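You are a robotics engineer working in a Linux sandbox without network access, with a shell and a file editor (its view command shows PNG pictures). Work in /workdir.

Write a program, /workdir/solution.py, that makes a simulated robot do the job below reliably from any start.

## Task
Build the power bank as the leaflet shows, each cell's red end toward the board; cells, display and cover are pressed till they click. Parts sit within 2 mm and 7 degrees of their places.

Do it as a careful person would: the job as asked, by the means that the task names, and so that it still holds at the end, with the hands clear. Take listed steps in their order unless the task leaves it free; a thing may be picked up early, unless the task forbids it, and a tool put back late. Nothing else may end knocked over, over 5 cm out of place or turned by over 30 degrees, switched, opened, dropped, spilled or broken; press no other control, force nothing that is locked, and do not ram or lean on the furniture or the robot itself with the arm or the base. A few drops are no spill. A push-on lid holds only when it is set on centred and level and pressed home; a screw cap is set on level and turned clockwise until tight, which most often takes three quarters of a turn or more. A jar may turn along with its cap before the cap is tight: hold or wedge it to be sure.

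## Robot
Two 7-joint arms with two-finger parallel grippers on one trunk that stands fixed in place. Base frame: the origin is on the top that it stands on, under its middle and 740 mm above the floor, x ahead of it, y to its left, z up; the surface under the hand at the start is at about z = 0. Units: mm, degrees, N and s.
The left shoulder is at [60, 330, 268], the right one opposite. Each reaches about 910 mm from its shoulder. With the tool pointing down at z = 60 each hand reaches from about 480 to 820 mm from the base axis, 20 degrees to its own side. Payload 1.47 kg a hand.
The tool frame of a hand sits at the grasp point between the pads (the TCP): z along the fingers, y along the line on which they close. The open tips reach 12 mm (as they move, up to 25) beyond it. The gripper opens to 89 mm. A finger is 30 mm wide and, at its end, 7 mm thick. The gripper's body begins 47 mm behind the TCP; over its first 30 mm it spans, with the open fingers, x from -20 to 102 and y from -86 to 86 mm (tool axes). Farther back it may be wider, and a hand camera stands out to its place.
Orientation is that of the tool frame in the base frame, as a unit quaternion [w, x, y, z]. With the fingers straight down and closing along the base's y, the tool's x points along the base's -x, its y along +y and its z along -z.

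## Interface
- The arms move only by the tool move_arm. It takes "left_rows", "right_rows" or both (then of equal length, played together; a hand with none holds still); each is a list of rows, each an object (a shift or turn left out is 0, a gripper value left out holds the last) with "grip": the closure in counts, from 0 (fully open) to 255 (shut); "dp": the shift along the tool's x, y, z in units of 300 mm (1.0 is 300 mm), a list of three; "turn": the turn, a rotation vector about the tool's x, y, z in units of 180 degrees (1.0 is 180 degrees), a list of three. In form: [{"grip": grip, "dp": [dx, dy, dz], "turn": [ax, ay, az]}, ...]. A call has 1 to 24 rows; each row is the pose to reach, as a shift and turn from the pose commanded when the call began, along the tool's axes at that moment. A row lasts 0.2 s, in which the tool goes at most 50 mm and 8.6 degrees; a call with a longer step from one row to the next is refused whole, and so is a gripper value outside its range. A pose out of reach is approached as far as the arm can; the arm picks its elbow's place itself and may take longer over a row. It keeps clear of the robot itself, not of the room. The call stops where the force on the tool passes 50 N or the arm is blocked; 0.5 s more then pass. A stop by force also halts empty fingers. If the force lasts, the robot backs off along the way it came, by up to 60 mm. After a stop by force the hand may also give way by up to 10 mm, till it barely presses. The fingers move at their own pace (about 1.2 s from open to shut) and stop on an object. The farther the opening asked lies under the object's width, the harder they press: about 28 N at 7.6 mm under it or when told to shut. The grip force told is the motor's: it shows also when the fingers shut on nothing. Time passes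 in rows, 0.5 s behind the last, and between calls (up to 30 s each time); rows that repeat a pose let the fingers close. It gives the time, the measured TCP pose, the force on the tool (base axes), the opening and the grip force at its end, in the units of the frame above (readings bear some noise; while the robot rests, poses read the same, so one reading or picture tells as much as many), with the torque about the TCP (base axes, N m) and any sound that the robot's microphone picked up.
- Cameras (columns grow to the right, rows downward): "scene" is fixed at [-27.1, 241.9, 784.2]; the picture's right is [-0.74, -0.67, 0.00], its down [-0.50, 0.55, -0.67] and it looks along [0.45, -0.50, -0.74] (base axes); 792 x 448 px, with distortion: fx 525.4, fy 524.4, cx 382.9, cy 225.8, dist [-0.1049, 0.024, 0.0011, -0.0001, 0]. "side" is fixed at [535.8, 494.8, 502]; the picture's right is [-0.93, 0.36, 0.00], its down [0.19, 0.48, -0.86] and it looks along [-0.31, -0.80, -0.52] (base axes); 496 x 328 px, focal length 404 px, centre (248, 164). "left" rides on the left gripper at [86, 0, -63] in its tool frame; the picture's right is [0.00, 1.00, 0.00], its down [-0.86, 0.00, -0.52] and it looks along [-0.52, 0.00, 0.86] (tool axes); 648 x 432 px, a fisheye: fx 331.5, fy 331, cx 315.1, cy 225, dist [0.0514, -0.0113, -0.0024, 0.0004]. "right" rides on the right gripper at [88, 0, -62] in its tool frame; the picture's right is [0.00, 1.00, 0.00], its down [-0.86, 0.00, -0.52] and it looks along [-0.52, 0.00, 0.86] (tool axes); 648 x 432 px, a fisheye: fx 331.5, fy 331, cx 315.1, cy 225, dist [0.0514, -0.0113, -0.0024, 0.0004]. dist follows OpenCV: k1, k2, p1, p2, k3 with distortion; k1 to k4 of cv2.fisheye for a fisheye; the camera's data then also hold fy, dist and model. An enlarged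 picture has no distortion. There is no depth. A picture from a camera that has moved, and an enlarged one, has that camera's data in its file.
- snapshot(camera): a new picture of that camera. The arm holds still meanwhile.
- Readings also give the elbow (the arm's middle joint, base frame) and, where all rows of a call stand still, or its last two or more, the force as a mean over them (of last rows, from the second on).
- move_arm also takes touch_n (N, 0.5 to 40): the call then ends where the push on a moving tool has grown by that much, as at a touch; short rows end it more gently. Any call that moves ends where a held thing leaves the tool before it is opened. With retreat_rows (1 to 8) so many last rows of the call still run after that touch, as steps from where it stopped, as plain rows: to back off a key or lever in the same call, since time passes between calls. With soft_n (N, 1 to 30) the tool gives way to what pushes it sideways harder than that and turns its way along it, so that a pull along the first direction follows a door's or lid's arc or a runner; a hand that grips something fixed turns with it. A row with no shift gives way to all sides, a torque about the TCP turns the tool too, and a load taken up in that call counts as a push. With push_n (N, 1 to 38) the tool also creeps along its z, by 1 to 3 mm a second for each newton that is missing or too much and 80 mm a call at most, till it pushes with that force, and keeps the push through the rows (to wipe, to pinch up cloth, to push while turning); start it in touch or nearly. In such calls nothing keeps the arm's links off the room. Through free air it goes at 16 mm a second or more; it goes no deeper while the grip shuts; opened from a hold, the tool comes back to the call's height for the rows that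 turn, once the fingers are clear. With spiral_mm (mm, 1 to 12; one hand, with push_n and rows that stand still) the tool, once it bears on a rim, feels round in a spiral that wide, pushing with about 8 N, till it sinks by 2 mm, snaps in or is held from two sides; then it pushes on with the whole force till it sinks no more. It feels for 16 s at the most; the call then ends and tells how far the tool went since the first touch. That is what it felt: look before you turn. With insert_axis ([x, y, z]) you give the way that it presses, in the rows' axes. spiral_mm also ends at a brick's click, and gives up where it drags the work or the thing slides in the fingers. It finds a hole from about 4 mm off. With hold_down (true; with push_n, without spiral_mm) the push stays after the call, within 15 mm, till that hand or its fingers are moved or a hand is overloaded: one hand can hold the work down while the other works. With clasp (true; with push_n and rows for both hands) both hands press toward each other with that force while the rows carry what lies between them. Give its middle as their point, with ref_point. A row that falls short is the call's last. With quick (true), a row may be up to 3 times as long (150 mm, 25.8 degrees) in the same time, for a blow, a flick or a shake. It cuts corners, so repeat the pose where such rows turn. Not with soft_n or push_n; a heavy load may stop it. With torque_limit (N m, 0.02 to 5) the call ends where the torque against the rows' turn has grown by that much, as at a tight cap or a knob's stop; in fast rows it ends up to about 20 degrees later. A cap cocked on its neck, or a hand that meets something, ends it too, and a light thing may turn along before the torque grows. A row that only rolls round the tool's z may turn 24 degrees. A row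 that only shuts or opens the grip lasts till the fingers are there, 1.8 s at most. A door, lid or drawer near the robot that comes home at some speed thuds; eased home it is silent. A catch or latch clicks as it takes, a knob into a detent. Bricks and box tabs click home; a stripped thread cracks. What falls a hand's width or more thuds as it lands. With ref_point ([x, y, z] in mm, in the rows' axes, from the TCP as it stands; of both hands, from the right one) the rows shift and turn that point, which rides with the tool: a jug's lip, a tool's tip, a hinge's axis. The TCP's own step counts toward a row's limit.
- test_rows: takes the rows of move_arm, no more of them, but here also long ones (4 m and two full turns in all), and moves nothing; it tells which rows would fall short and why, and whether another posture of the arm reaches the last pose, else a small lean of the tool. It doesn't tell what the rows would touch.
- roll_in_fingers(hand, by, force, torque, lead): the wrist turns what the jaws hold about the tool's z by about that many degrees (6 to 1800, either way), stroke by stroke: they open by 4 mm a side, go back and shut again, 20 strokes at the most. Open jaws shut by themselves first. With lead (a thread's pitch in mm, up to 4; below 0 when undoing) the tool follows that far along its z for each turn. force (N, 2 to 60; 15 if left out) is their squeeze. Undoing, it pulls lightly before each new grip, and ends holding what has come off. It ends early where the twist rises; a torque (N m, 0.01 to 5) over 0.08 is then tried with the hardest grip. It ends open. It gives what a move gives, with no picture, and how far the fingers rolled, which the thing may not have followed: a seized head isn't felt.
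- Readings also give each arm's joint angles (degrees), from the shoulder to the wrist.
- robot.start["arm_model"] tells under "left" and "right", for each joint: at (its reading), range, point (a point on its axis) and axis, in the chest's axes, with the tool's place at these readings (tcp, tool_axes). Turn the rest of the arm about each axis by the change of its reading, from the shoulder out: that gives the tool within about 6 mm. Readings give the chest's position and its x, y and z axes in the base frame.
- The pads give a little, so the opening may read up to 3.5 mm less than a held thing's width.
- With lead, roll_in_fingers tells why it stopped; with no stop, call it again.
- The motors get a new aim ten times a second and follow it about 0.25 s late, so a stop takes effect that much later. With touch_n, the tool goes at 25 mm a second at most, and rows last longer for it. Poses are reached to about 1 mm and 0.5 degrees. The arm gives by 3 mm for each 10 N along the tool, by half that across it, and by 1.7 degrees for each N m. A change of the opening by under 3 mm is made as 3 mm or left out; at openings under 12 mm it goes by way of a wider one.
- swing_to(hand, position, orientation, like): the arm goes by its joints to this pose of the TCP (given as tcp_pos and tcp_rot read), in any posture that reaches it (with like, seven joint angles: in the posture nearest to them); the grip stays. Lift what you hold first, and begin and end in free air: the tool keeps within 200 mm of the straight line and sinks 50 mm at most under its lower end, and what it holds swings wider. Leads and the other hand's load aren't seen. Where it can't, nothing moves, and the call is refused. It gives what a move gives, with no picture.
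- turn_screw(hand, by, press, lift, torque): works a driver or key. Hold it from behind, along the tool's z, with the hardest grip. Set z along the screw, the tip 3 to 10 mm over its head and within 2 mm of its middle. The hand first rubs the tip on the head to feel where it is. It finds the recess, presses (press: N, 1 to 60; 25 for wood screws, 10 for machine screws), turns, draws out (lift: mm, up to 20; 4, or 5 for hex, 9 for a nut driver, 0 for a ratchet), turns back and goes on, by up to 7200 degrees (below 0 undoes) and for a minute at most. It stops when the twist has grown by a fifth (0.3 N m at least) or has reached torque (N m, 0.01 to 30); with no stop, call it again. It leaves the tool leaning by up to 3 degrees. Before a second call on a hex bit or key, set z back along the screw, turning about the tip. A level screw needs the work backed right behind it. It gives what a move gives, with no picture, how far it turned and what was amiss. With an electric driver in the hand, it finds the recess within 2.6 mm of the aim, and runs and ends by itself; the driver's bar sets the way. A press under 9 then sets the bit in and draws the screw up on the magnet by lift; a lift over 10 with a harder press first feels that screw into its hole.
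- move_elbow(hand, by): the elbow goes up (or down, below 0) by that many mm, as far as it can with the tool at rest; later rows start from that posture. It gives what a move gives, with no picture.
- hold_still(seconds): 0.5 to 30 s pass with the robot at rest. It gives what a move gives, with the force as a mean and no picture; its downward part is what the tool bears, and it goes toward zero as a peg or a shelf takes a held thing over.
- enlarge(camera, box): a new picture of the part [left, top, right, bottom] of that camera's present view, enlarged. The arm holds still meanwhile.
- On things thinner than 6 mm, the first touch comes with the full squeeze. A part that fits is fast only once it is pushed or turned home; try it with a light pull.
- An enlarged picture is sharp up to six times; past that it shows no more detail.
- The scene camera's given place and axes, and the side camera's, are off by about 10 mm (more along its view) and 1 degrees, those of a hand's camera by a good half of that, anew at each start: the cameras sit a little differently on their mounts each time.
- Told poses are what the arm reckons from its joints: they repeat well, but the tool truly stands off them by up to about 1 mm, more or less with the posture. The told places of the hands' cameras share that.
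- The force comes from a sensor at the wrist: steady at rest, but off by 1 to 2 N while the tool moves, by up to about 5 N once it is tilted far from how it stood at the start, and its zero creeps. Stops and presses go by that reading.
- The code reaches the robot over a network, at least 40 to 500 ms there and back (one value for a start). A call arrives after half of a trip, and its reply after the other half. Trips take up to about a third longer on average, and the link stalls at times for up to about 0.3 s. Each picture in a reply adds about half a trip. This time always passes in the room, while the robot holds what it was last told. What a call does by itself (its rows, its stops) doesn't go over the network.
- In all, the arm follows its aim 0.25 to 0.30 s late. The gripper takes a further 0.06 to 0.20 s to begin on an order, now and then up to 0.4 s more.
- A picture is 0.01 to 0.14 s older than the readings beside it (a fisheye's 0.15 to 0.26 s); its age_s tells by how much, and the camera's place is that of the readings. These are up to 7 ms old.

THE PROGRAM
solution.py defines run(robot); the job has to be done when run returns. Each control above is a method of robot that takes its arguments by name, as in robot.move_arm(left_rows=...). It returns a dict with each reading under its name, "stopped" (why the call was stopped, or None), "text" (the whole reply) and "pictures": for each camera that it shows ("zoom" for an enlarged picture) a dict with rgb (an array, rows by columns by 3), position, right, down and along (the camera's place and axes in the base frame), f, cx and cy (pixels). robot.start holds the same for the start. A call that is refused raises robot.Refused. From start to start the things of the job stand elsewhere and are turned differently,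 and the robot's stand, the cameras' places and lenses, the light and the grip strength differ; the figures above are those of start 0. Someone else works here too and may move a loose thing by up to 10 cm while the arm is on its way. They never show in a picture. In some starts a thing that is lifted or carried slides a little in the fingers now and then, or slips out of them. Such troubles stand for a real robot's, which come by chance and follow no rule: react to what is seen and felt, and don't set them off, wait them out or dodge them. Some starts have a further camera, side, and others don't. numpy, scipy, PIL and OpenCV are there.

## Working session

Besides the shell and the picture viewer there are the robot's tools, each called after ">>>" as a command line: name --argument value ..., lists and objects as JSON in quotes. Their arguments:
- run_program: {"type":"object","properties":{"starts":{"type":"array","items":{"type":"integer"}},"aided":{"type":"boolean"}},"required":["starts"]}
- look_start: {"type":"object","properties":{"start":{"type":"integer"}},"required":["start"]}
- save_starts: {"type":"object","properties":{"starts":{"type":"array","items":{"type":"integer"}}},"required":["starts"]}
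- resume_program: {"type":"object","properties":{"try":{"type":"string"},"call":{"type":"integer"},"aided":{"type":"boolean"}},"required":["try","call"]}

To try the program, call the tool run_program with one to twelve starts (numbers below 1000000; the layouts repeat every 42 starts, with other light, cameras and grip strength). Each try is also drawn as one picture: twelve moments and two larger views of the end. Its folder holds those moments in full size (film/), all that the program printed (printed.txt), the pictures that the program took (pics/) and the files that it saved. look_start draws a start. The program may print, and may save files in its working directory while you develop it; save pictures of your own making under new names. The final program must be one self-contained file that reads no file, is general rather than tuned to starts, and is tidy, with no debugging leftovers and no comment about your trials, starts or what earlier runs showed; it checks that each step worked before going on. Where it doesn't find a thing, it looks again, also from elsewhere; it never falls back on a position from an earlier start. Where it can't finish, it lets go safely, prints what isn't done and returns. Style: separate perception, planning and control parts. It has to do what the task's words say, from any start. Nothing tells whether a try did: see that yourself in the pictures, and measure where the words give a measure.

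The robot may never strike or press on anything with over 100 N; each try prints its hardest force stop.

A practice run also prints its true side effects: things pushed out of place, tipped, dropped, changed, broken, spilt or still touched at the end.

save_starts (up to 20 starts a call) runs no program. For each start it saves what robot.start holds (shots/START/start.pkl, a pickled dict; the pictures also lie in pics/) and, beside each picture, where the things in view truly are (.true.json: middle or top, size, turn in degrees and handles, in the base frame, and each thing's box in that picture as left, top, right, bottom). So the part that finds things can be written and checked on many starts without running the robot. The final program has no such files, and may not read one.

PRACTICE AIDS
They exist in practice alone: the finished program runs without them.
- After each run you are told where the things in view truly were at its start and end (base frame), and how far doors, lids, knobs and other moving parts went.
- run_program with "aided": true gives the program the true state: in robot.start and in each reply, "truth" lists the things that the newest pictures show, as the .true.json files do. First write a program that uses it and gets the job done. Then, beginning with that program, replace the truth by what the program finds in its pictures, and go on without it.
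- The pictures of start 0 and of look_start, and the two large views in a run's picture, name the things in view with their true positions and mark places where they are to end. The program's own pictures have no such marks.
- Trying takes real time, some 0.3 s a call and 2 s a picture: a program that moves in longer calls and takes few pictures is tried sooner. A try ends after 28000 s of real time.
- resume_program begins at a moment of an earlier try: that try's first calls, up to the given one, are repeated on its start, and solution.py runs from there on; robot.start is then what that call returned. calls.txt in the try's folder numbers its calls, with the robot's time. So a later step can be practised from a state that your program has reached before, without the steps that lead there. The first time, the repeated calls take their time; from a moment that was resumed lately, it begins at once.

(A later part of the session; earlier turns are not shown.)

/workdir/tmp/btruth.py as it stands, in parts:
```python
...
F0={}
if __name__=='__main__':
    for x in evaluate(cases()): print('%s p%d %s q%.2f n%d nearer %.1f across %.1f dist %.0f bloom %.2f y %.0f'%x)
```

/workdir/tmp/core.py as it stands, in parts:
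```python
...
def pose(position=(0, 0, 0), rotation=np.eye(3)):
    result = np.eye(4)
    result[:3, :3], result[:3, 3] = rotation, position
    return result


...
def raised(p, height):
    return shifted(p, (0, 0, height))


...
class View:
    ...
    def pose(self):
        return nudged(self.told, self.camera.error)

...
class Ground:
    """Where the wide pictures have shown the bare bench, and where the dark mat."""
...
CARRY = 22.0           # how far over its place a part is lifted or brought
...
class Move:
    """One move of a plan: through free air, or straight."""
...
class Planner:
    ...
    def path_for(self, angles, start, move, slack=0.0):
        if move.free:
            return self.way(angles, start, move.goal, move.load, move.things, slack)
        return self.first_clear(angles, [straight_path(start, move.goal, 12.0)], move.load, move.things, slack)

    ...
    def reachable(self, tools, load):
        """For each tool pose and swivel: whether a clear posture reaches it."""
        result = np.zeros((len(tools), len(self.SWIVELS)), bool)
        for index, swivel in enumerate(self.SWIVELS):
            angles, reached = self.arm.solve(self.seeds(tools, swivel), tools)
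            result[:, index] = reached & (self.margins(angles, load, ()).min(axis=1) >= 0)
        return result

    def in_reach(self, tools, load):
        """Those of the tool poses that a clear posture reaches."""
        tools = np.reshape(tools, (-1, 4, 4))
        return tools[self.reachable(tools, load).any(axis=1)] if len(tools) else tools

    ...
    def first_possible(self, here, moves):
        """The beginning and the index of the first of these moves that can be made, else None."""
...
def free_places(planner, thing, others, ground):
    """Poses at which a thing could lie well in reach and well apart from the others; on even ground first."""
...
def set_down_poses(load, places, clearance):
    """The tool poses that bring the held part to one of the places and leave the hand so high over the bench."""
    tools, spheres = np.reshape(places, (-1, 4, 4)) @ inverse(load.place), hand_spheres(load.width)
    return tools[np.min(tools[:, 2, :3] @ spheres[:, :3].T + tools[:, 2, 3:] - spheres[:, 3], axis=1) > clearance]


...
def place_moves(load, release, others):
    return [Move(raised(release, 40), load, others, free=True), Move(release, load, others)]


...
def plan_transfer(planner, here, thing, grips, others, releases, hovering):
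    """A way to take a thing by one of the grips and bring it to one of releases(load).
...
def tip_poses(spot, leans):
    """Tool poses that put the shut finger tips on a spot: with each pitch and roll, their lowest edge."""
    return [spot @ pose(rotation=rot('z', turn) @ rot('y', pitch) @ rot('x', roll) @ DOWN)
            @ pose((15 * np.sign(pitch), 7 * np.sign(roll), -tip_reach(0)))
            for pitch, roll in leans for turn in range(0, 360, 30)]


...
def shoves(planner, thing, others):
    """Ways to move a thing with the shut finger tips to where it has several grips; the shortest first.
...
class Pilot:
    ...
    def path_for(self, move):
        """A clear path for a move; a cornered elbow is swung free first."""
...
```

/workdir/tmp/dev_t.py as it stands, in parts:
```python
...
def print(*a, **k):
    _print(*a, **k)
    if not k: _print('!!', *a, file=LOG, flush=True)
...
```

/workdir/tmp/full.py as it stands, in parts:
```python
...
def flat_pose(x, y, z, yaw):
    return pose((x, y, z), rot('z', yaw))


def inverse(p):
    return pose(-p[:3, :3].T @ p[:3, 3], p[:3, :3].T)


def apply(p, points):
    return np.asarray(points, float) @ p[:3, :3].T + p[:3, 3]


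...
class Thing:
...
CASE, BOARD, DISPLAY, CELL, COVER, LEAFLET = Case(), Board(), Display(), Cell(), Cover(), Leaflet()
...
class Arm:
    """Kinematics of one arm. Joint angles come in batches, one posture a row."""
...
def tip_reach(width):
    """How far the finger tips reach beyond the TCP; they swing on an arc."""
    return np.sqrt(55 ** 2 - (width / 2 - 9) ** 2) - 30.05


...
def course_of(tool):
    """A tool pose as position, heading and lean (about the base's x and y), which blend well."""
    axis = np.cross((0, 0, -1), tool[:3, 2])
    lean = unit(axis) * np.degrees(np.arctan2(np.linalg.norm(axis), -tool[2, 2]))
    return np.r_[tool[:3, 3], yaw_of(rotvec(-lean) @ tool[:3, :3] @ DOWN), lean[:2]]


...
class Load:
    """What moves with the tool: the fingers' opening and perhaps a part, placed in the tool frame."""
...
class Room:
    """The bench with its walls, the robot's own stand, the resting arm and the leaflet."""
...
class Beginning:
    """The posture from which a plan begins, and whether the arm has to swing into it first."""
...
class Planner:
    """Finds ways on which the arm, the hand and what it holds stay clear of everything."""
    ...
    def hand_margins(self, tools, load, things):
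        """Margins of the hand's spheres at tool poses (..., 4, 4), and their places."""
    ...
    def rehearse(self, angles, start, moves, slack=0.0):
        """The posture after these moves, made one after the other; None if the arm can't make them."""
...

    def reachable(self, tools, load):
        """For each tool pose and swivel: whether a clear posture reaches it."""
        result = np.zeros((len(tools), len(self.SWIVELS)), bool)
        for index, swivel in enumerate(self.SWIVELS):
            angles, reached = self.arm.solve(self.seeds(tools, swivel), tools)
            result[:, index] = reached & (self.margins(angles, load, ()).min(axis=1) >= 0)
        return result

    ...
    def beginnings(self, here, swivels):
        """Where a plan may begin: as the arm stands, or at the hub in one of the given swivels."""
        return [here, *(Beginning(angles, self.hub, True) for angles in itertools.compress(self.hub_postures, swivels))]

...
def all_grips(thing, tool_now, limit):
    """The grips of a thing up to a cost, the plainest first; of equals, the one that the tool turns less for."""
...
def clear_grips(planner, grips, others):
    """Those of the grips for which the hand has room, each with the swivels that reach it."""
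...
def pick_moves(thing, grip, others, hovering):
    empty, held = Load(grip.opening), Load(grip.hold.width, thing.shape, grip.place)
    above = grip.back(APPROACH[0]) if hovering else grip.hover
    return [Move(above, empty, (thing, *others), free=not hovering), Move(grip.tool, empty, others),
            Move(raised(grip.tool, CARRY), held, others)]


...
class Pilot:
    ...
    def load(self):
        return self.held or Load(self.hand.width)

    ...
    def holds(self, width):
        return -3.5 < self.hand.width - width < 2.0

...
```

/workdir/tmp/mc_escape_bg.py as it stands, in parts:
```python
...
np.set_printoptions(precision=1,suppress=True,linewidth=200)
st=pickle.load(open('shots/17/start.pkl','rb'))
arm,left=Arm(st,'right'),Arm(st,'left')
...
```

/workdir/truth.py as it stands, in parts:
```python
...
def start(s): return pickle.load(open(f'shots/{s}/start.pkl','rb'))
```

>>> run_program --starts '[100,101,102,103,104,105,106,107]'

```text
start 100: the program ran to its end; ended at 496 s after 338 calls; force stops 0; side effects: none; picture: runs/060_start100/film.png
truly, at the start (base frame, mm): power bank case middle [155.0, -72.0, 9.0], turned -15.0 degrees; charger board middle [263.0, 80.0, 14.0], turned -93.0 degrees; purple cell middle [116.0, -208.0, 9.0], turned 78.0 degrees; purple cell middle [264.0, -452.0, 9.0], turned 157.0 degrees; purple cell middle [249.0, -357.0, 12.0], turned -179.0 degrees; purple cell middle [278.0, -259.0, 12.0], turned 107.0 degrees; charge display middle [337.0, 76.0, 14.0], turned -93.0 degrees; power bank cover middle [346.0, -146.0, 10.0], turned 87.0 degrees; power bank leaflet middle [517.0, -179.0, 133.0], turned -96.0 degrees; black work mat middle [266.0, -134.0, 2.0], turned -91.0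 degrees; small parts mat middle [297.0, 78.0, 5.0], turned -93.0 degrees; cell mat middle [259.0, -319.0, 4.0], turned -91.0 degrees; scrap tray middle [299.0, 213.0, 11.0], turned -90.0 degrees
truly, at the end (base frame, mm): power bank case middle [182.0, 13.0, 9.0], turned -77.0 degrees; charger board middle [165.0, 83.0, 11.0], turned -77.0 degrees; purple cell middle [166.0, 31.0, 13.0], turned -76.0 degrees; purple cell middle [204.0, -33.0, 14.0], turned -77.0 degrees; purple cell middle [183.0, -38.0, 14.0], turned -77.0 degrees; purple cell middle [188.0, 36.0, 13.0], turned -75.0 degrees; charge display middle [166.0, 78.0, 16.0], turned -77.0 degrees; power bank cover middle [182.0, 13.0, 19.0], turned -76.0 degrees; black work mat middle [266.0, -133.0, 2.0], turned -91.0 degrees; small parts mat middle [297.0, 78.0, 5.0], turned -93.0 degrees; power bank leaflet middle [517.0, -179.0, 133.0], turned -96.0 degrees; scrap tray middle [299.0, 213.0, 11.0], turned -90.0 degrees; cell mat middle [259.0, -319.0, 4.0], turned -91.0 degrees; orange phone leaflet middle [533.0, 398.0, 133.0], turned -90.0 degrees; phone cover middle [269.0, 398.0, 29.0], turned -90.0 degrees; blue battery middle [329.0, 590.0, 14.0], turned -90.0 degrees
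The power bank is built.
calls 338 pictures 88 cpu 74

start 101: the program ran to its end; ended at 565 s after 271 calls; force stops 0; side effects: none; picture: runs/060_start101/film.png
truly, at the start (base frame, mm): power bank case middle [325.0, -134.0, 10.0], turned 81.0 degrees; charger board middle [298.0, 36.0, 14.0], turned -70.0 degrees; purple cell middle [437.0, -56.0, 12.0], turned 22.0 degrees; purple cell middle [197.0, -276.0, 9.0], turned -168.0 degrees; purple cell middle [183.0, -200.0, 9.0], turned 104.0 degrees; purple cell middle [557.0, -402.0, 9.0], turned 80.0 degrees; charge display middle [368.0, 61.0, 14.0], turned -70.0 degrees; power bank cover middle [421.0, -252.0, 10.0], turned -76.0 degrees; power bank leaflet middle [601.0, -142.0, 133.0], turned -91.0 degrees; small parts mat middle [330.0, 48.0, 5.0], turned -70.0 degrees; scrap tray middle [349.0, 213.0, 11.0], turned -90.0 degrees; black work mat middle [354.0, -138.0, 2.0], turned -90.0 degrees; cell mat middle [349.0, -323.0, 4.0], turned -90.0 degrees; orange phone leaflet middle [583.0, 398.0, 133.0], turned -90.0 degrees
truly, at the end (base frame, mm): power bank case middle [326.0, -134.0, 10.0], turned 81.0 degrees; charger board middle [315.0, -205.0, 14.0], turned 81.0 degrees; purple cell middle [334.0, -156.0, 14.0], turned 81.0 degrees; purple cell middle [345.0, -86.0, 14.0], turned 81.0 degrees; purple cell middle [312.0, -153.0, 14.0], turned 82.0 degrees; purple cell middle [653.0, -381.0, 9.0], turned -4.0 degrees; charge display middle [315.0, -200.0, 19.0], turned 81.0 degrees; power bank cover middle [421.0, -252.0, 10.0], turned -76.0 degrees; black work mat middle [354.0, -138.0, 2.0], turned -90.0 degrees; small parts mat middle [330.0, 48.0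, 5.0], turned -70.0 degrees; power bank leaflet middle [601.0, -142.0, 133.0], turned -91.0 degrees; scrap tray middle [349.0, 213.0, 11.0], turned -90.0 degrees; cell mat middle [349.0, -323.0, 4.0], turned -90.0 degrees; phone cover middle [319.0, 398.0, 29.0], turned -90.0 degrees; orange phone leaflet middle [583.0, 398.0, 133.0], turned -90.0 degrees; blue battery middle [379.0, 590.0, 14.0], turned -90.0 degrees
cell: the cell was out of reach of a grip and was shoved
cell: the cell was out of reach of a grip and was shoved
cell: the cell is not seen where it was
cell: there is no way to take the cell
cell: there is no way to take the cell
cell: there is no way to take the cell
cell: there is no way to take the cell
Not built in: cell, cover
calls 271 pictures 71 cpu 467

start 102: the program ran to its end; ended at 461 s after 318 calls; force stops 0; side effects: none; picture: runs/060_start102/film.png
truly, at the start (base frame, mm): power bank case middle [362.0, -138.0, 10.0], turned -90.0 degrees; charger board middle [372.0, 58.0, 14.0], turned -104.0 degrees; purple cell middle [249.0, -82.0, 9.0], turned -15.0 degrees; purple cell middle [311.0, -447.0, 9.0], turned 172.0 degrees; purple cell middle [420.0, -336.0, 12.0], turned 5.0 degrees; purple cell middle [510.0, -76.0, 9.0], turned 95.0 degrees; charge display middle [444.0, 40.0, 14.0], turned -104.0 degrees; power bank cover middle [434.0, -186.0, 10.0], turned -91.0 degrees; small parts mat middle [405.0, 50.0, 5.0], turned -104.0 degrees; scrap tray middle [399.0, 213.0, 11.0], turned -90.0 degrees; cell mat middle [363.0, -335.0, 4.0], turned -93.0 degrees; black work mat middle [404.0, -138.0, 2.0], turned -90.0 degrees; power bank leaflet middle [648.0, -172.0, 133.0], turned -88.0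 degrees; phone cover middle [369.0, 398.0, 29.0], turned -90.0 degrees
truly, at the end (base frame, mm): power bank case middle [364.0, -137.0, 9.0], turned -90.0 degrees; charger board middle [364.0, -65.0, 14.0], turned -90.0 degrees; purple cell middle [353.0, -116.0, 14.0], turned -90.0 degrees; purple cell middle [375.0, -187.0, 14.0], turned -90.0 degrees; purple cell middle [353.0, -187.0, 14.0], turned -90.0 degrees; purple cell middle [375.0, -116.0, 14.0], turned -91.0 degrees; charge display middle [364.0, -70.0, 19.0], turned -90.0 degrees; power bank cover middle [364.0, -137.0, 20.0], turned -90.0 degrees; black work mat middle [404.0, -138.0, 2.0], turned -90.0 degrees; small parts mat middle [405.0, 50.0, 5.0], turned -104.0 degrees; scrap tray middle [399.0, 213.0, 11.0], turned -90.0 degrees; cell mat middle [363.0, -335.0, 4.0], turned -93.0 degrees; power bank leaflet middle [648.0, -172.0, 133.0], turned -88.0 degrees; phone cover middle [369.0, 398.0, 29.0], turned -90.0 degrees; blue battery middle [429.0, 590.0, 14.0], turned -90.0 degrees; green parts mat middle [389.0, 590.0, 5.0], turned -90.0 degrees
cell: there is no clear way
The power bank is built.
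calls 318 pictures 80 cpu 66

start 103: the program ran to its end; ended at 404 s after 281 calls; force stops 1, the hardest at 50 N; side effects: none; picture: runs/060_start103/film.png
truly, at the start (base frame, mm): power bank case middle [269.0, -127.0, 10.0], turned -88.0 degrees; charger board middle [359.0, 72.0, 14.0], turned -92.0 degrees; purple cell middle [513.0, -358.0, 9.0], turned 96.0 degrees; purple cell middle [247.0, -387.0, 9.0], turned -41.0 degrees; purple cell middle [200.0, -282.0, 9.0], turned -106.0 degrees; purple cell middle [224.0, -159.0, 12.0], turned 91.0 degrees; charge display middle [433.0, 70.0, 14.0], turned -92.0 degrees; power bank cover middle [389.0, -114.0, 10.0], turned 92.0 degrees; cell mat middle [399.0, -323.0, 4.0], turned -90.0 degrees; power bank leaflet middle [647.0, -137.0, 133.0], turned -92.0 degrees; small parts mat middle [393.0, 71.0, 5.0], turned -92.0 degrees; black work mat middle [311.0, -125.0, 2.0], turned -88.0 degrees; scrap tray middle [399.0, 213.0, 11.0], turned -90.0 degrees
truly, at the end (base frame, mm): power bank case middle [270.0, -124.0, 9.0], turned -88.0 degrees; charger board middle [268.0, -53.0, 14.0], turned -88.0 degrees; purple cell middle [283.0, -174.0, 14.0], turned -88.0 degrees; purple cell middle [261.0, -174.0, 14.0], turned -88.0 degrees; purple cell middle [281.0, -103.0, 14.0], turned -88.0 degrees; purple cell middle [258.0, -103.0, 14.0], turned -88.0 degrees; charge display middle [268.0, -57.0, 19.0], turned -88.0 degrees; power bank cover middle [270.0, -124.0, 20.0], turned -88.0 degrees; black work mat middle [311.0, -124.0, 2.0], turned -88.0 degrees; small parts mat middle [393.0, 71.0, 5.0], turned -92.0 degrees; scrap tray middle [399.0, 213.0, 11.0],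 turned -90.0 degrees; power bank leaflet middle [647.0, -137.0, 133.0], turned -92.0 degrees; cell mat middle [399.0, -323.0, 4.0], turned -90.0 degrees; phone cover middle [369.0, 398.0, 29.0], turned -90.0 degrees; blue battery middle [429.0, 590.0, 14.0], turned -90.0 degrees; green parts mat middle [389.0, 590.0, 5.0], turned -90.0 degrees
The power bank is built.
calls 281 pictures 73 cpu 59

start 104: the program ran to its end; ended at 474 s after 310 calls; force stops 0; side effects: none; picture: runs/060_start104/film.png
truly, at the start (base frame, mm): power bank case middle [297.0, -104.0, 9.0], turned 176.0 degrees; charger board middle [274.0, 34.0, 14.0], turned -85.0 degrees; purple cell middle [286.0, -339.0, 11.0], turned 29.0 degrees; purple cell middle [210.0, -275.0, 9.0], turned 157.0 degrees; purple cell middle [318.0, -200.0, 12.0], turned -73.0 degrees; purple cell middle [501.0, -204.0, 9.0], turned 91.0 degrees; charge display middle [348.0, 40.0, 14.0], turned -85.0 degrees; power bank cover middle [448.0, -142.0, 10.0], turned -95.0 degrees; cell mat middle [395.0, -320.0, 4.0], turned -92.0 degrees; power bank leaflet middle [638.0, -121.0, 133.0], turned -89.0 degrees; small parts mat middle [308.0, 37.0, 5.0], turned -85.0 degrees; black work mat middle [398.0, -137.0, 2.0], turned -95.0 degrees; scrap tray middle [399.0, 213.0, 11.0], turned -90.0 degrees; orange phone leaflet middle [633.0, 398.0, 133.0], turned -90.0 degrees; phone cover middle [369.0, 398.0, 29.0], turned -90.0 degrees
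truly, at the end (base frame, mm): power bank case middle [299.0, -102.0, 9.0], turned 175.0 degrees; charger board middle [370.0, -108.0, 15.0], turned 175.0 degrees; purple cell middle [250.0, -87.0, 12.0], turned 176.0 degrees; purple cell middle [248.0, -109.0, 12.0], turned 175.0 degrees; purple cell middle [321.0, -92.0, 14.0], turned 175.0 degrees; purple cell middle [319.0, -115.0, 14.0], turned 176.0 degrees; charge display middle [365.0, -108.0, 21.0], turned 175.0 degrees; power bank cover middle [299.0, -102.0, 19.0], turned 175.0 degrees; small parts mat middle [308.0, 37.0, 5.0], turned -85.0 degrees; black work mat middle [399.0, -137.0, 2.0], turned -95.0 degrees; power bank leaflet middle [638.0, -121.0, 133.0], turned -89.0 degrees; scrap tray middle [399.0, 213.0, 11.0], turned -90.0 degrees; cell mat middle [395.0, -320.0, 4.0], turned -92.0 degrees; phone cover middle [369.0, 398.0, 29.0], turned -90.0 degrees; blue battery middle [429.0, 590.0, 14.0], turned -90.0 degrees; green parts mat middle [389.0, 590.0, 5.0], turned -90.0 degrees
cell: the cell slipped out of the fingers
The power bank is built.
calls 310 pictures 80 cpu 76

start 105: the program ran to its end; ended at 462 s after 313 calls; force stops 0; side effects: none; picture: runs/060_start105/film.png
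truly, at the start (base frame, mm): power bank case middle [262.0, -208.0, 8.0], turned 173.0 degrees; charger board middle [348.0, 39.0, 14.0], turned -98.0 degrees; purple cell middle [324.0, -435.0, 9.0], turned 9.0 degrees; purple cell middle [477.0, -440.0, 9.0], turned -120.0 degrees; purple cell middle [242.0, -110.0, 9.0], turned -174.0 degrees; purple cell middle [243.0, -290.0, 9.0], turned 170.0 degrees; charge display middle [422.0, 29.0, 14.0], turned -98.0 degrees; power bank cover middle [474.0, -141.0, 10.0], turned -86.0 degrees; power bank leaflet middle [629.0, -176.0, 133.0], turned -89.0 degrees; black work mat middle [406.0, -152.0, 2.0], turned -88.0 degrees; small parts mat middle [382.0, 34.0, 5.0], turned -98.0 degrees; cell mat middle [399.0, -323.0, 4.0], turned -90.0 degrees; scrap tray middle [399.0, 213.0, 11.0], turned -90.0 degrees
truly, at the end (base frame, mm): power bank case middle [264.0, -206.0, 8.0], turned 172.0 degrees; charger board middle [335.0, -216.0, 14.0], turned 172.0 degrees; purple cell middle [216.0, -188.0, 12.0], turned 173.0 degrees; purple cell middle [212.0, -210.0, 12.0], turned 173.0 degrees; purple cell middle [283.0, -220.0, 13.0], turned 172.0 degrees; purple cell middle [286.0, -198.0, 13.0], turned 172.0 degrees; charge display middle [330.0, -216.0, 19.0], turned 172.0 degrees; power bank cover middle [263.0, -206.0, 19.0], turned 173.0 degrees; small parts mat middle [382.0, 34.0, 5.0], turned -98.0 degrees; black work mat middle [407.0, -152.0, 2.0], turned -88.0 degrees; scrap tray middle [399.0, 213.0, 11.0], turned -90.0 degrees; power bank leaflet middle [629.0, -176.0, 133.0], turned -89.0 degrees; cell mat middle [399.0, -323.0, 4.0], turned -90.0 degrees; phone cover middle [369.0, 398.0, 29.0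], turned -90.0 degrees; green parts mat middle [389.0, 590.0, 5.0], turned -90.0 degrees; orange phone leaflet middle [633.0, 398.0, 133.0], turned -90.0 degrees
cell: the cell slipped out of the fingers
cell: the cell slipped out of the fingers
cell: the cell slipped out of the fingers
The power bank is built.
calls 313 pictures 83 cpu 70

start 106: the program ran to its end; ended at 562 s after 352 calls; force stops 0; side effects: none; picture: runs/060_start106/film.png
truly, at the start (base frame, mm): power bank case middle [268.0, -67.0, 8.0], turned 171.0 degrees; charger board middle [347.0, 36.0, 14.0], turned -92.0 degrees; purple cell middle [500.0, -390.0, 9.0], turned -97.0 degrees; purple cell middle [209.0, -361.0, 9.0], turned -89.0 degrees; purple cell middle [252.0, -222.0, 9.0], turned -87.0 degrees; purple cell middle [396.0, -440.0, 9.0], turned -87.0 degrees; charge display middle [421.0, 34.0, 14.0], turned -92.0 degrees; power bank cover middle [430.0, -217.0, 10.0], turned -96.0 degrees; cell mat middle [399.0, -323.0, 4.0], turned -90.0 degrees; small parts mat middle [381.0, 35.0, 5.0], turned -92.0 degrees; power bank leaflet middle [652.0, -119.0, 133.0], turned -89.0 degrees; black work mat middle [404.0, -138.0, 2.0], turned -90.0 degrees; scrap tray middle [399.0, 213.0, 11.0], turned -90.0 degrees
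truly, at the end (base frame, mm): power bank case middle [271.0, -65.0, 8.0], turned 171.0 degrees; charger board middle [342.0, -76.0, 14.0], turned 171.0 degrees; purple cell middle [290.0, -79.0, 13.0], turned 171.0 degrees; purple cell middle [220.0, -68.0, 12.0], turned 171.0 degrees; purple cell middle [293.0, -57.0, 14.0], turned 172.0 degrees; purple cell middle [223.0, -46.0, 12.0], turned 172.0 degrees; charge display middle [337.0, -75.0, 19.0], turned 171.0 degrees; power bank cover middle [271.0, -65.0, 19.0], turned 171.0 degrees; small parts mat middle [381.0, 35.0, 5.0], turned -92.0 degrees; black work mat middle [405.0, -138.0, 2.0], turned -90.0 degrees; scrap tray middle [399.0, 213.0, 11.0], turned -90.0 degrees; power bank leaflet middle [652.0, -119.0, 133.0], turned -89.0 degrees; cell mat middle [399.0, -323.0, 4.0], turned -90.0 degrees; phone cover middle [369.0, 398.0, 29.0], turned -90.0 degrees; blue battery middle [429.0, 590.0, 14.0], turned -90.0 degrees; green parts mat middle [389.0, 590.0, 5.0], turned -90.0 degrees
display: the display slipped out of the fingers
cell: the cell slipped out of the fingers
cover: the cover slipped out of the fingers
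The power bank is built.
calls 352 pictures 90 cpu 84

start 107: the program ran to its end; ended at 340 s after 257 calls; force stops 0; side effects: none; picture: runs/060_start107/film.png
truly, at the start (base frame, mm): power bank case middle [362.0, -138.0, 10.0], turned -90.0 degrees; charger board middle [288.0, 98.0, 14.0], turned -106.0 degrees; purple cell middle [182.0, -104.0, 9.0], turned -38.0 degrees; purple cell middle [255.0, -258.0, 9.0], turned 15.0 degrees; purple cell middle [264.0, -171.0, 9.0], turned -94.0 degrees; purple cell middle [436.0, -391.0, 11.0], turned -151.0 degrees; charge display middle [359.0, 78.0, 14.0], turned -106.0 degrees; power bank cover middle [454.0, -138.0, 10.0], turned -90.0 degrees; cell mat middle [384.0, -332.0, 4.0], turned -97.0 degrees; small parts mat middle [321.0, 88.0, 5.0], turned -106.0 degrees; scrap tray middle [399.0, 213.0, 11.0], turned -90.0 degrees; black work mat middle [404.0, -138.0, 2.0], turned -90.0 degrees; power bank leaflet middle [631.0, -91.0, 133.0], turned -93.0 degrees; phone cover middle [369.0, 398.0, 29.0], turned -90.0 degrees
truly, at the end (base frame, mm): power bank case middle [364.0, -138.0, 9.0], turned -90.0 degrees; charger board middle [364.0, -66.0, 14.0], turned -90.0 degrees; purple cell middle [353.0, -188.0, 14.0], turned -90.0 degrees; purple cell middle [375.0, -117.0, 14.0], turned -90.0 degrees; purple cell middle [353.0, -117.0, 14.0], turned -90.0 degrees; purple cell middle [375.0, -188.0, 14.0], turned -90.0 degrees; charge display middle [364.0, -71.0, 19.0], turned -90.0 degrees; power bank cover middle [364.0, -138.0, 20.0], turned -90.0 degrees; black work mat middle [404.0, -138.0, 2.0], turned -90.0 degrees; small parts mat middle [321.0, 88.0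, 5.0], turned -106.0 degrees; power bank leaflet middle [631.0, -91.0, 133.0], turned -93.0 degrees; scrap tray middle [399.0, 213.0, 11.0], turned -90.0 degrees; cell mat middle [384.0, -332.0, 4.0], turned -97.0 degrees; phone cover middle [369.0, 398.0, 29.0], turned -90.0 degrees; blue battery middle [429.0, 590.0, 14.0], turned -90.0 degrees; green parts mat middle [389.0, 590.0, 5.0], turned -90.0 degrees
The power bank is built.
calls 257 pictures 72 cpu 50
```

```bash
cd /workdir && grep -n "" runs/060_start101/log.txt | grep -B32 -A14 -m1 "shoved" | grep -v "span 12\|fit_lying" | cut -c1-190 | tail -32; echo ....; grep -n "" runs/060_start101/log.txt | grep -A200 -m1 "shoved" | grep -E "touch_n|!!|fit p.*cell span [38] " | cut -c1-170 | head -24; echo; grep -B9 -A4 "stopped in row.*force on the tool pass\|stopped.*50" runs/060_start103/log.txt | cut -c1-200 | head -30; grep -E "leaflet" runs/060_start101/log.txt | tail -1
```

```text
361:< plan 0.1s None
362:> shift cell(555.6 -402.6 9.2 | -0.0 0.0 79.8)
363:> plan cell(555.6 -402.6 9.2 | -0.0 0.0 79.8)
364:< plan 14.8s None
365:< shift 14.8s 
366:> plan cell(555.6 -402.6 9.2 | -0.0 0.0 79.8)
367:< plan 14.3s None
368:  #209 move_arm 10 {}  [338.9 -68.7 106.3] w 0.0 F [-0.1  0.2  0.2]   [ -9  -8  52 145  10  41  66] 
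369:  #210 move_arm 10 {}  [335.8 -51.3 146.3] w 0.0 F [0.  0.1 0.3]   [  2 -11  42 140  10  48  -1] 
370:  #211 move_arm 1 {}  [335.2 -50.4 149.8] w 0.0 F [-0.1 -0.3  0.2]    
371:  #212 swing_to 0 {}  [335.2 -50.1 100.2] w 0.0 F [-0.1  0.2  0.2]   [-35 -14  81 142  21  42 -16] [-36. -16.  82. 142.  23.  42. -18.]
372:  #213 move_arm 10 {}  [ 368.  -285.8   99. ] w 0.0 F [ 0.1 -0.1  0.6]   [-32 -26  45 160  27  41 -43] 
373:  #214 move_arm 10 {}  [ 407.5 -309.7   90.7] w 0.0 F [0.4 0.3 0.3]   [-50 -25  62 159  39  30  15] 
374:  #215 move_arm 10 {}  [ 447.  -337.3   83.1] w 0.0 F [0.9 0.1 0.4]   [-69 -23  80 156  58  18  67] 
375:  #216 move_arm 10 {}  [ 486.1 -362.1   73.9] w 0.0 F [1.2 0.7 0.3]   [-96 -22 106 148  90  10 104] 
376:  #217 move_arm 10 {}  [ 526.1 -387.    66.7] w 0.0 F [1.7 0.8 0.3]   [-113  -28  117  139  124   13  139] 
377:  #218 move_arm 5 {}  [ 545.6 -401.7   63. ] w 0.0 F [1.5 0.4 0.4]    
378:  #219 move_arm 16 {'touch_n': 4.0}  [ 545.8 -401.1   39.9] w 0.0 F [1.8 1.1 0.7]   [-124  -33  124  135  140   19  156] 
379:  #220 move_arm 15 {'touch_n': 12.0}  [ 516.6 -395.5   39.5] w 0.0 F [1.8 0.6 0.1]   [-118  -31  120  140  145   19  152] 
380:!! cell: the cell was out of reach of a grip and was shoved
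381:  #221 move_arm 5 {}  [ 493.6 -392.4   66. ] w 0.0 F [1.6 0.9 0.2]    
382:> review
383:  #222 move_arm 1 {} grip 0 [ 494.  -392.4   66.5] w 88.8 F [1.7 0.9 0.1]    
384:  #223 move_arm 10 {}  [ 494.6 -389.3   80.1] w 88.8 F [1.5 0.7 0.2]   [-97 -30 101 147 122  17 115] 
385:  #224 move_arm 10 {}  [ 494.8 -386.    87.7] w 88.8 F [1.3 0.7 0.3]   [-90 -43  95 149 106  28  68] 
386:  #225 move_arm 10 {}  [ 496.3 -383.1   93.5] w 88.8 F [1.3 0.8 0.1]   [-89 -52  91 148  97  38   8] 
387:  #226 move_arm 10 {}  [ 497.  -379.2  100.3] w 88.8 F [1.3 0.6 0.2]   [-89 -53  89 146  88  43 -55] 
388:  #227 move_arm 10 {}  [ 498.1 -376.3  107.5] w 88.8 F [0.9 0.5 0.1]   [ -90  -49   88  144   77   43 -118] 
389:  #228 hold_still 0 {}  [ 497.  -376.7  106.6] w 88.8 F [0.8 0.4 0.1]    
390:  fit p59 refit cell span 3 q 0.00 n 171 (526.1 -397.2 9.2 | -0.0 0.0 79.8) d [0. 0. 0. 0. 0. 0.]
391:  fit p59 refit cell span 3 q 0.00 n 171 (526.1 -397.2 9.2 | -0.0 0.0 79.8) d [0. 0. 0. 0. 0. 0.]
394:> sweep
....
380:!! cell: the cell was out of reach of a grip and was shoved
390:  fit p59 refit cell span 3 q 0.00 n 171 (526.1 -397.2 9.2 | -0.0 0.0 79.8) d [0. 0. 0. 0. 0. 0.]
391:  fit p59 refit cell span 3 q 0.00 n 171 (526.1 -397.2 9.2 | -0.0 0.0 79.8) d [0. 0. 0. 0. 0. 0.]
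396:  fit p61 examine cell span 8 q 0.70 n 171 (556.2 -402.3 7.7 | -0.0 -0.0 79.9) d [ 0.9 -2.6 -2.8 -0.  -0.  -6.8]
397:  fit p61 examine cell span 8 q 0.70 n 171 (556.0 -401.9 8.3 | -0.0 -0.8 80.2) d [ 1.2 -2.4 -2.2 -0.  -0.8 -6.5]
415:  #234 move_arm 16 {'touch_n': 4.0}  [ 556.7 -401.3   42.4] w 0.0 F [ 0.  -0.1  0.5]  stopped in row 16 (right hand): the force on the tool change [-127  -51  111  11
416:  #235 move_arm 15 {'touch_n': 12.0}  [ 526.8 -396.4   42.4] w 0.0 F [-0.1  0.   0.2]   [-121  -48  109  124   59   55 -157] 
417:!! cell: the cell was out of reach of a grip and was shoved
426:  fit p62 refit cell span 3 q 0.00 n 171 (527.0 -396.2 9.2 | -0.0 -0.0 79.9) d [ 0.  -0.7  0.   0.   0.   0. ]
427:  fit p62 refit cell span 3 q 0.00 n 171 (527.0 -396.2 9.2 | -0.0 -0.0 79.9) d [ 0.  -0.7  0.   0.   0.   0. ]
436:  fit p64 examine cell span 8 q 0.81 n 171 (554.6 -403.4 5.3 | -0.0 0.0 79.8) d [-2.  -6.9 -5.2 -0.   0.   3.3]
437:  fit p64 examine cell span 8 q 0.84 n 171 (555.1 -403.9 4.4 | -0.0 1.0 79.1) d [-2.4 -7.5 -6.1 -0.   1.   2.6]
452:  fit p65 refit cell span 3 q 0.00 n 171 (552.2 -402.1 9.2 | -0.0 0.0 79.8) d [-0.7  0.   0.   0.   0.   0. ]
453:  fit p65 refit cell span 3 q 0.00 n 171 (552.2 -402.1 9.2 | -0.0 0.0 79.8) d [-0.7  0.   0.   0.   0.   0. ]
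456:!! cell: the cell is not seen where it was
485:  fit p70 examine cell span 8 q 0.69 n 171 (651.9 -381.1 7.8 | 0.0 0.0 -4.3) d [ 1.3 -2.4 -2.7 -0.   0.   1.4]
486:  fit p70 examine cell span 8 q 0.71 n 171 (650.8 -380.8 9.6 | 0.0 0.5 -4.3) d [ 0.2 -2.2 -0.9 -0.   0.5  1.3]
503:!! cell: there is no way to take the cell
515:!! cell: there is no way to take the cell
527:!! cell: there is no way to take the cell
539:!! cell: there is no way to take the cell
542:!! Not built in: cell, cover

  fit p36 refit case span 3 q 0.89 n 507 (269.3 -126.0 3.2 | -0.1 -0.0 -87.8) d [ 0.5 -0.   0.1  0.   0.1 -0. ]
  fit p37 refit display span 3 q 1.00 n 212 (267.5 -59.8 16.3 | -0.1 -0.0 -88.0) d [-0.1  0.4 -0.   0.  -0.  -0.1]
rests_on display [-0.1  0.4  1.2  0.  -0.  -0.1] True
< place 2.0s 
rests_on display [-0.1  0.4  1.2  0.  -0.  -0.1] True
> press_home display(267.5 -59.8 16.3 | -0.1 -0.0 -88.0)
  #115 move_arm 1 {} grip 255 [267.1 -60.2  88. ] w 0.0 F [ 0.   0.5 -0.3]    
  #116 move_arm 1 {}  [267.7 -59.9  61.2] w 0.0 F [0.9 0.6 0.5]    
  #117 move_arm 2 {}  [267.  -59.5  51.7] w 0.0 F [-0.1  0.3  0.4]    
  #118 move_arm 8 {'touch_n': 14}  [268.1 -59.   46.7] w 0.0 F [0.  0.3 1.5] snap stopped in row 8 (right hand): the force on the tool passed   
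  #119 move_arm 2 {}  [267.7 -59.9  61.4] w 0.0 F [0.  1.2 0.2]    
< press_home 0.7s 
> fetch cell
> plan cell(224.8 -157.9 14.1 | 0.0 -0.0 91.3)
< sweep 1.2s leaflet 0.73 (601.0 -141.5 0.0 | 0.0 0.0 -91.4)
```

View /workdir/runs/060_start101/film.png

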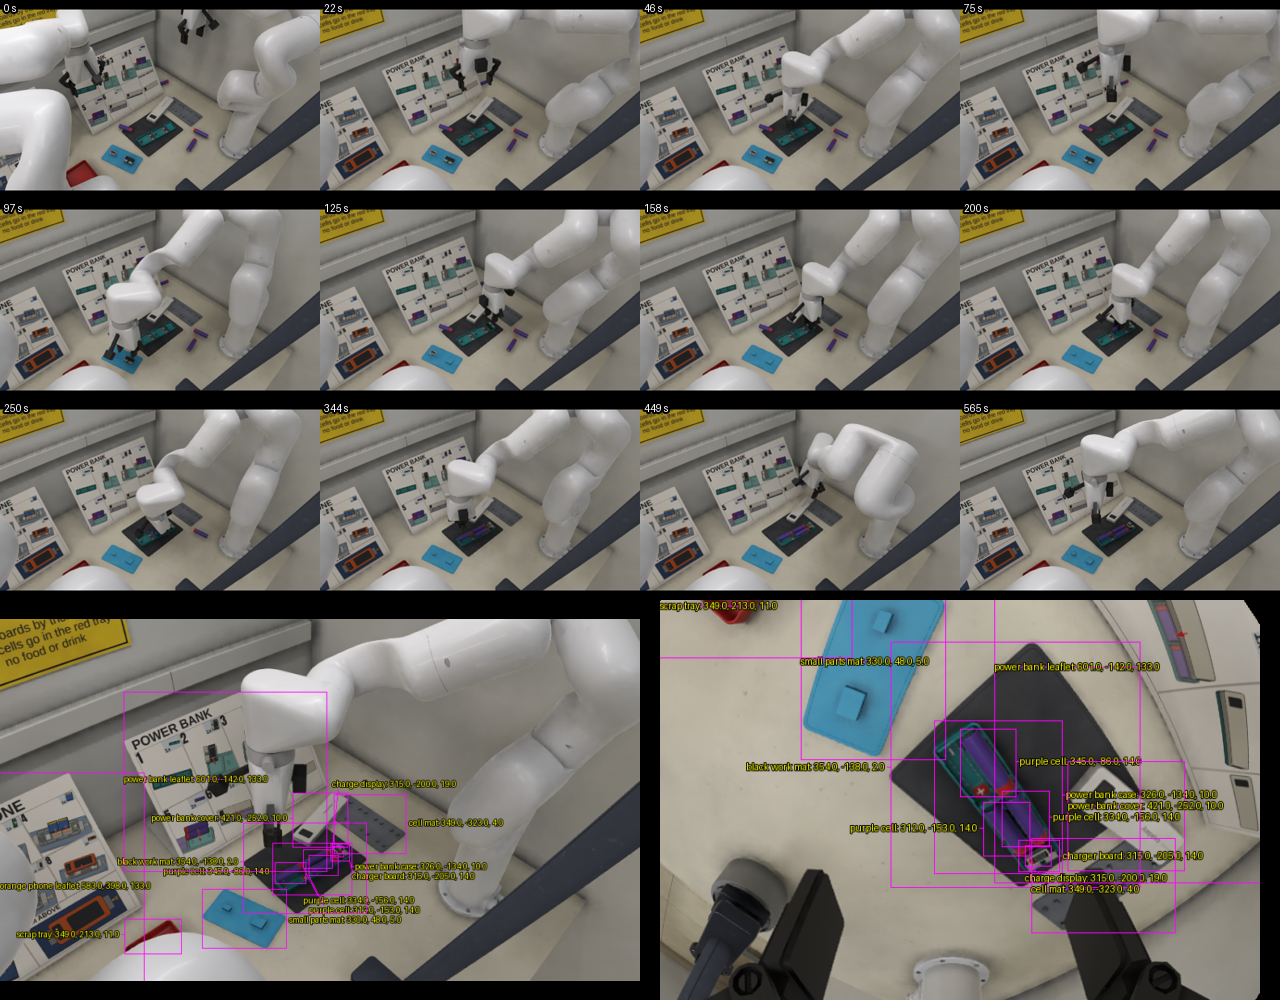

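```bash
cd /workdir && cat > tmp/corner6.py <<'EOF'
import sys; sys.path.insert(0,'.'); sys.path.insert(0,'tmp')
from full import *
import pickle,time,collections
np.set_printoptions(precision=1,suppress=True,linewidth=200)
st=pickle.load(open('shots/17/start.pkl','rb'))
arm,left=Arm(st,'right'),Arm(st,'left')
P=Planner(arm,Room(arm.shoulder,left.shoulder)); P.room.leaflet=Thing(LEAFLET,flat_pose(601,-141.5,0,-91.4))
here=Beginning(P.hub_postures[0],P.hub)
others=(Thing(CASE,flat_pose(326,-134,3,81)),Thing(COVER,flat_pose(421,-252,3,-76)))
def describe(th,g):
    d=inverse(th.pose)@g.tool; return 'hold%d cost %.0f open %.1f off %s lean %s head %.0f'%(CELL.holds.index(g.hold),g.cost,g.opening,apply(d,(0,0,tip_reach(g.hold.width))),course_of(g.tool)[4:],course_of(g.tool)[3])
if __name__=='__main__':
    th=Thing(CELL,flat_pose(*map(float,sys.argv[1:3]),9.2,float(sys.argv[3])))
    G=all_grips(th,P.hub,np.inf); print(len(G))
    m=np.concatenate([P.hand_margins(np.array([g.tool]),Load(g.opening),others)[0].min(axis=1) for g in G]); print('hand clear',(m>=0).sum())
    C=list(clear_grips(P,G,others)); print('reachable',len(C))
    for g,sw in C[:400:max(1,len(C)//14)]:
        res=[]
        for b in P.beginnings(here,sw)[1:]:
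            mv=pick_moves(th,g,others,False); k=0
            while k<3 and P.rehearse(b.angles,b.tool,mv[:k+1]) is not None: k+=1
            res.append(k)
        print(describe(th,g),sw*1,res)
EOF
OMP_NUM_THREADS=1 timeout 500 python3 tmp/corner6.py 555.6 -402.6 79.8; grep -h -A1 "plan cell(55[0-9]" runs/*start17/log.txt runs/*start59/log.txt runs/060_start101/log.txt | grep -v "^--" | grep -B1 cost | cut -c1-120 | tail -12
```

```text
5588
hand clear 14
reachable 10
hold2 cost 89 open 63.4 off [-12.   -0.   -4.5] lean [0. 0.] head -58 [0 1 0 1 0] [0, 0]
hold2 cost 90 open 63.4 off [ 2.6  2.4 -2.6] lean [8.5 5.3] head -58 [0 1 0 1 0] [0, 0]
hold2 cost 89 open 63.4 off [-12.    0.   -4.5] lean [0. 0.] head 38 [0 1 0 1 0] [3, 0]
hold2 cost 93 open 63.4 off [-22.   -0.   -4.5] lean [0. 0.] head -58 [0 1 0 1 0] [0, 0]
hold2 cost 96 open 57.8 off [-12.   -0.   -4.5] lean [0. 0.] head -58 [0 1 0 1 0] [0, 0]
hold2 cost 97 open 57.8 off [ 2.6  2.4 -2.6] lean [8.5 5.3] head -58 [0 1 0 1 0] [0, 0]
hold2 cost 96 open 57.8 off [-12.    0.   -4.5] lean [0. 0.] head 38 [0 1 0 1 0] [3, 0]
hold2 cost 99 open 63.4 off [-24.6  -2.4  -2.6] lean [-8.5 -5.3] head -58 [0 1 0 1 0] [0, 0]
hold2 cost 100 open 57.8 off [-22.   -0.   -4.5] lean [0. 0.] head -58 [0 1 0 1 0] [0, 0]
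hold2 cost 106 open 57.8 off [-24.6  -2.4  -2.6] lean [-8.5 -5.3] head -58 [0 1 0 1 0] [0, 0]
> plan cell(553.6 -401.2 9.2 | -0.0 0.0 79.8)
< plan 1.3s cost 65 open 49.4 swing False (551.4 -413.1 29.6 | -180.0 0.0 109.8)
> plan cell(554.5 -401.6 9.2 | -0.0 -0.0 79.9)
< plan 0.5s cost 60 open 49.4 swing False (554.5 -401.6 29.6 | 180.0 -0.0 109.9)
--
> plan cell(557.1 -402.0 9.2 | 0.0 0.0 79.9)
< plan 1.9s cost 65 open 49.4 swing False (555.0 -413.8 29.6 | -180.0 0.0 109.9)
> plan cell(556.9 -402.8 8.7 | 0.0 -0.0 80.0)
< plan 0.7s cost 60 open 49.4 swing False (556.9 -402.8 29.2 | 180.0 -0.0 110.0)
--
> plan cell(552.3 -401.4 9.2 | -0.0 0.0 79.8)
< plan 1.3s cost 65 open 49.4 swing False (550.2 -413.2 29.6 | -180.0 0.0 109.8)
```

```bash
cd /workdir && cat > tmp/corner7.py <<'EOF'
import sys; sys.path.insert(0,'tmp')
from corner6 import *
shut=Load(0)
leans=list(itertools.product((0,20,-20,40,-40,55,-55),(0,12,-12,25,-25,40,-40)))
L=np.repeat(leans,12,axis=0); tips=np.array(tip_poses(np.eye(4),leans))
def stat(spot,c,label):
    tools=pose(spot)@tips
    ok=P.hand_margins(tools,shut,(c,*others))[0].min(axis=1)>=0
    R=P.reachable(tools[ok],shut) if ok.any() else np.zeros((0,5),bool); r=R.any(axis=1)
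    n=0
    for t in tools[ok][r][:6]:
        n+=P.first_possible(here,[Move(raised(t,20),shut,(c,*others),True)]) is not None
    print(label,spot,'clear',ok.sum(),'reach',r.sum(),'ways',n,sorted({tuple(course_of(t)[4:].round().tolist()) for t in tools[ok][r]})[:4],flush=True)
c=Thing(CELL,flat_pose(555.6,-402.6,9.2,79.8))
for along in (0,-20):
  for back,z in ((27,6),(21,6),(16,6),(12,12)):
    stat(np.r_[apply(c.pose,(along,-back,0))[:2],z],c,'behind %d %d'%(along,back))
c=Thing(CELL,flat_pose(653,-381,9.2,-4))
for along in (-28,-21,0): stat(apply(c.pose,(along,0,10.2)),c,'top')
t=time.time(); print([(s.round(),len(tl)) for s,tl in itertools.islice(shoves(P,c,others),4)],time.time()-t)
EOF
OMP_NUM_THREADS=1 timeout 550 python3 tmp/corner7.py
```

```text
behind 0 27 [ 582.2 -407.4    6. ] clear 13 reach 1 ways 0 [(6.0, -44.0)]
behind 0 21 [ 576.3 -406.3    6. ] clear 4 reach 0 ways 0 []
behind 0 16 [ 571.3 -405.4    6. ] clear 0 reach 0 ways 0 []
behind 0 12 [ 567.4 -404.7   12. ] clear 0 reach 0 ways 0 []
behind -20 27 [ 578.6 -427.1    6. ] clear 23 reach 16 ways 4 [(-14.0, -54.0), (-13.0, -39.0), (-12.0, -20.0), (-10.0, -17.0)]
behind -20 21 [ 572.7 -426.     6. ] clear 14 reach 9 ways 5 [(-13.0, -39.0), (-10.0, -17.0), (-8.0, -41.0), (-1.0, -23.0)]
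behind -20 16 [ 567.8 -425.1    6. ] clear 7 reach 7 ways 5 [(-10.0, -17.0), (-1.0, -23.0), (-0.0, -20.0), (1.0, -23.0)]
behind -20 12 [ 563.9 -424.4   12. ] clear 13 reach 12 ways 5 [(-13.0, -39.0), (-13.0, -29.0), (-11.0, -20.0), (-10.0, -17.0)]
top [ 625.1 -379.    19.4] clear 0 reach 0 ways 0 []
top [ 632.1 -379.5   19.4] clear 0 reach 0 ways 0 []
top [ 653.  -381.    19.4] clear 0 reach 0 ways 0 []
[] 44.261515855789185
```

```bash
cd /workdir && cat > tmp/corner8.py <<'EOF'
import sys; sys.path.insert(0,'tmp')
from corner6 import *
th=Thing(CELL,flat_pose(555.6,-402.6,9.2,79.8))
for lf in ((601,-141.5,0,-91.4),(601,-142,0,-91),(601,-143,0,-91.4),(599,-141.5,0,-91.4)):
    P.room.leaflet=Thing(LEAFLET,flat_pose(*lf))
    G=all_grips(th,P.hub,np.inf); places=free_places(P,th,others,Ground()); t=time.time()
    pl=plan_transfer(P,here,th,G,others,lambda load:set_down_poses(load,places,1.2),False)
    print(lf,len(list(clear_grips(P,G,others))),pl and describe(th,pl.grip),'%.1fs'%(time.time()-t))
    for g,sw in list(clear_grips(P,G,others))[:4]:
      for b in P.beginnings(here,sw)[1:]:
        a=P.rehearse(b.angles,b.tool,pick_moves(th,g,others,False))
        if a is not None:
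            load=Load(g.hold.width,CELL,g.place); goals=P.in_reach(set_down_poses(load,places,1.2)[:24],load)[:3]
            print('  ',describe(th,g),a,[P.rehearse(a,raised(g.tool,CARRY),place_moves(load,x,others)) is not None for x in goals],'hub',P.path_for(a,raised(g.tool,CARRY),Move(P.hub,load,others,True)) is not None)
EOF
OMP_NUM_THREADS=1 timeout 550 python3 tmp/corner8.py; grep "sweep.*leaflet" runs/*start17/log.txt runs/*start59/log.txt | awk '{print $1,$6,$7,$8,$12}' | sed 's/:<//' | sort -u | tail -8
```

```text
(601, -141.5, 0, -91.4) 10 hold2 cost 93 open 63.4 off [-22.   -0.   -4.5] lean [0. 0.] head -58 7.4s
   hold2 cost 89 open 63.4 off [-12.    0.   -4.5] lean [0. 0.] head 38 [ 22.4  25.  -33.  120.7  21.   39.9 117.7] [False, False, False] hub False
(601, -142, 0, -91) 14 hold2 cost 69 open 49.4 off [-22.   -0.   -4.5] lean [0. 0.] head -70 1.7s
(601, -143, 0, -91.4) 12 hold2 cost 69 open 49.4 off [-22.   -0.   -4.5] lean [0. 0.] head -70 2.3s
(599, -141.5, 0, -91.4) 10 hold2 cost 93 open 63.4 off [-22.   -0.   -4.5] lean [0. 0.] head -58 6.3s
runs/029_start17/log.txt (595.1 -140.5 0.0 -90.5)
runs/029_start17/log.txt None   
runs/036_start17/log.txt (595.1 -140.5 0.0 -90.5)
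runs/036_start17/log.txt None   
runs/041_start59/log.txt (597.1 -138.5 0.0 -90.5)
runs/041_start59/log.txt None   
```

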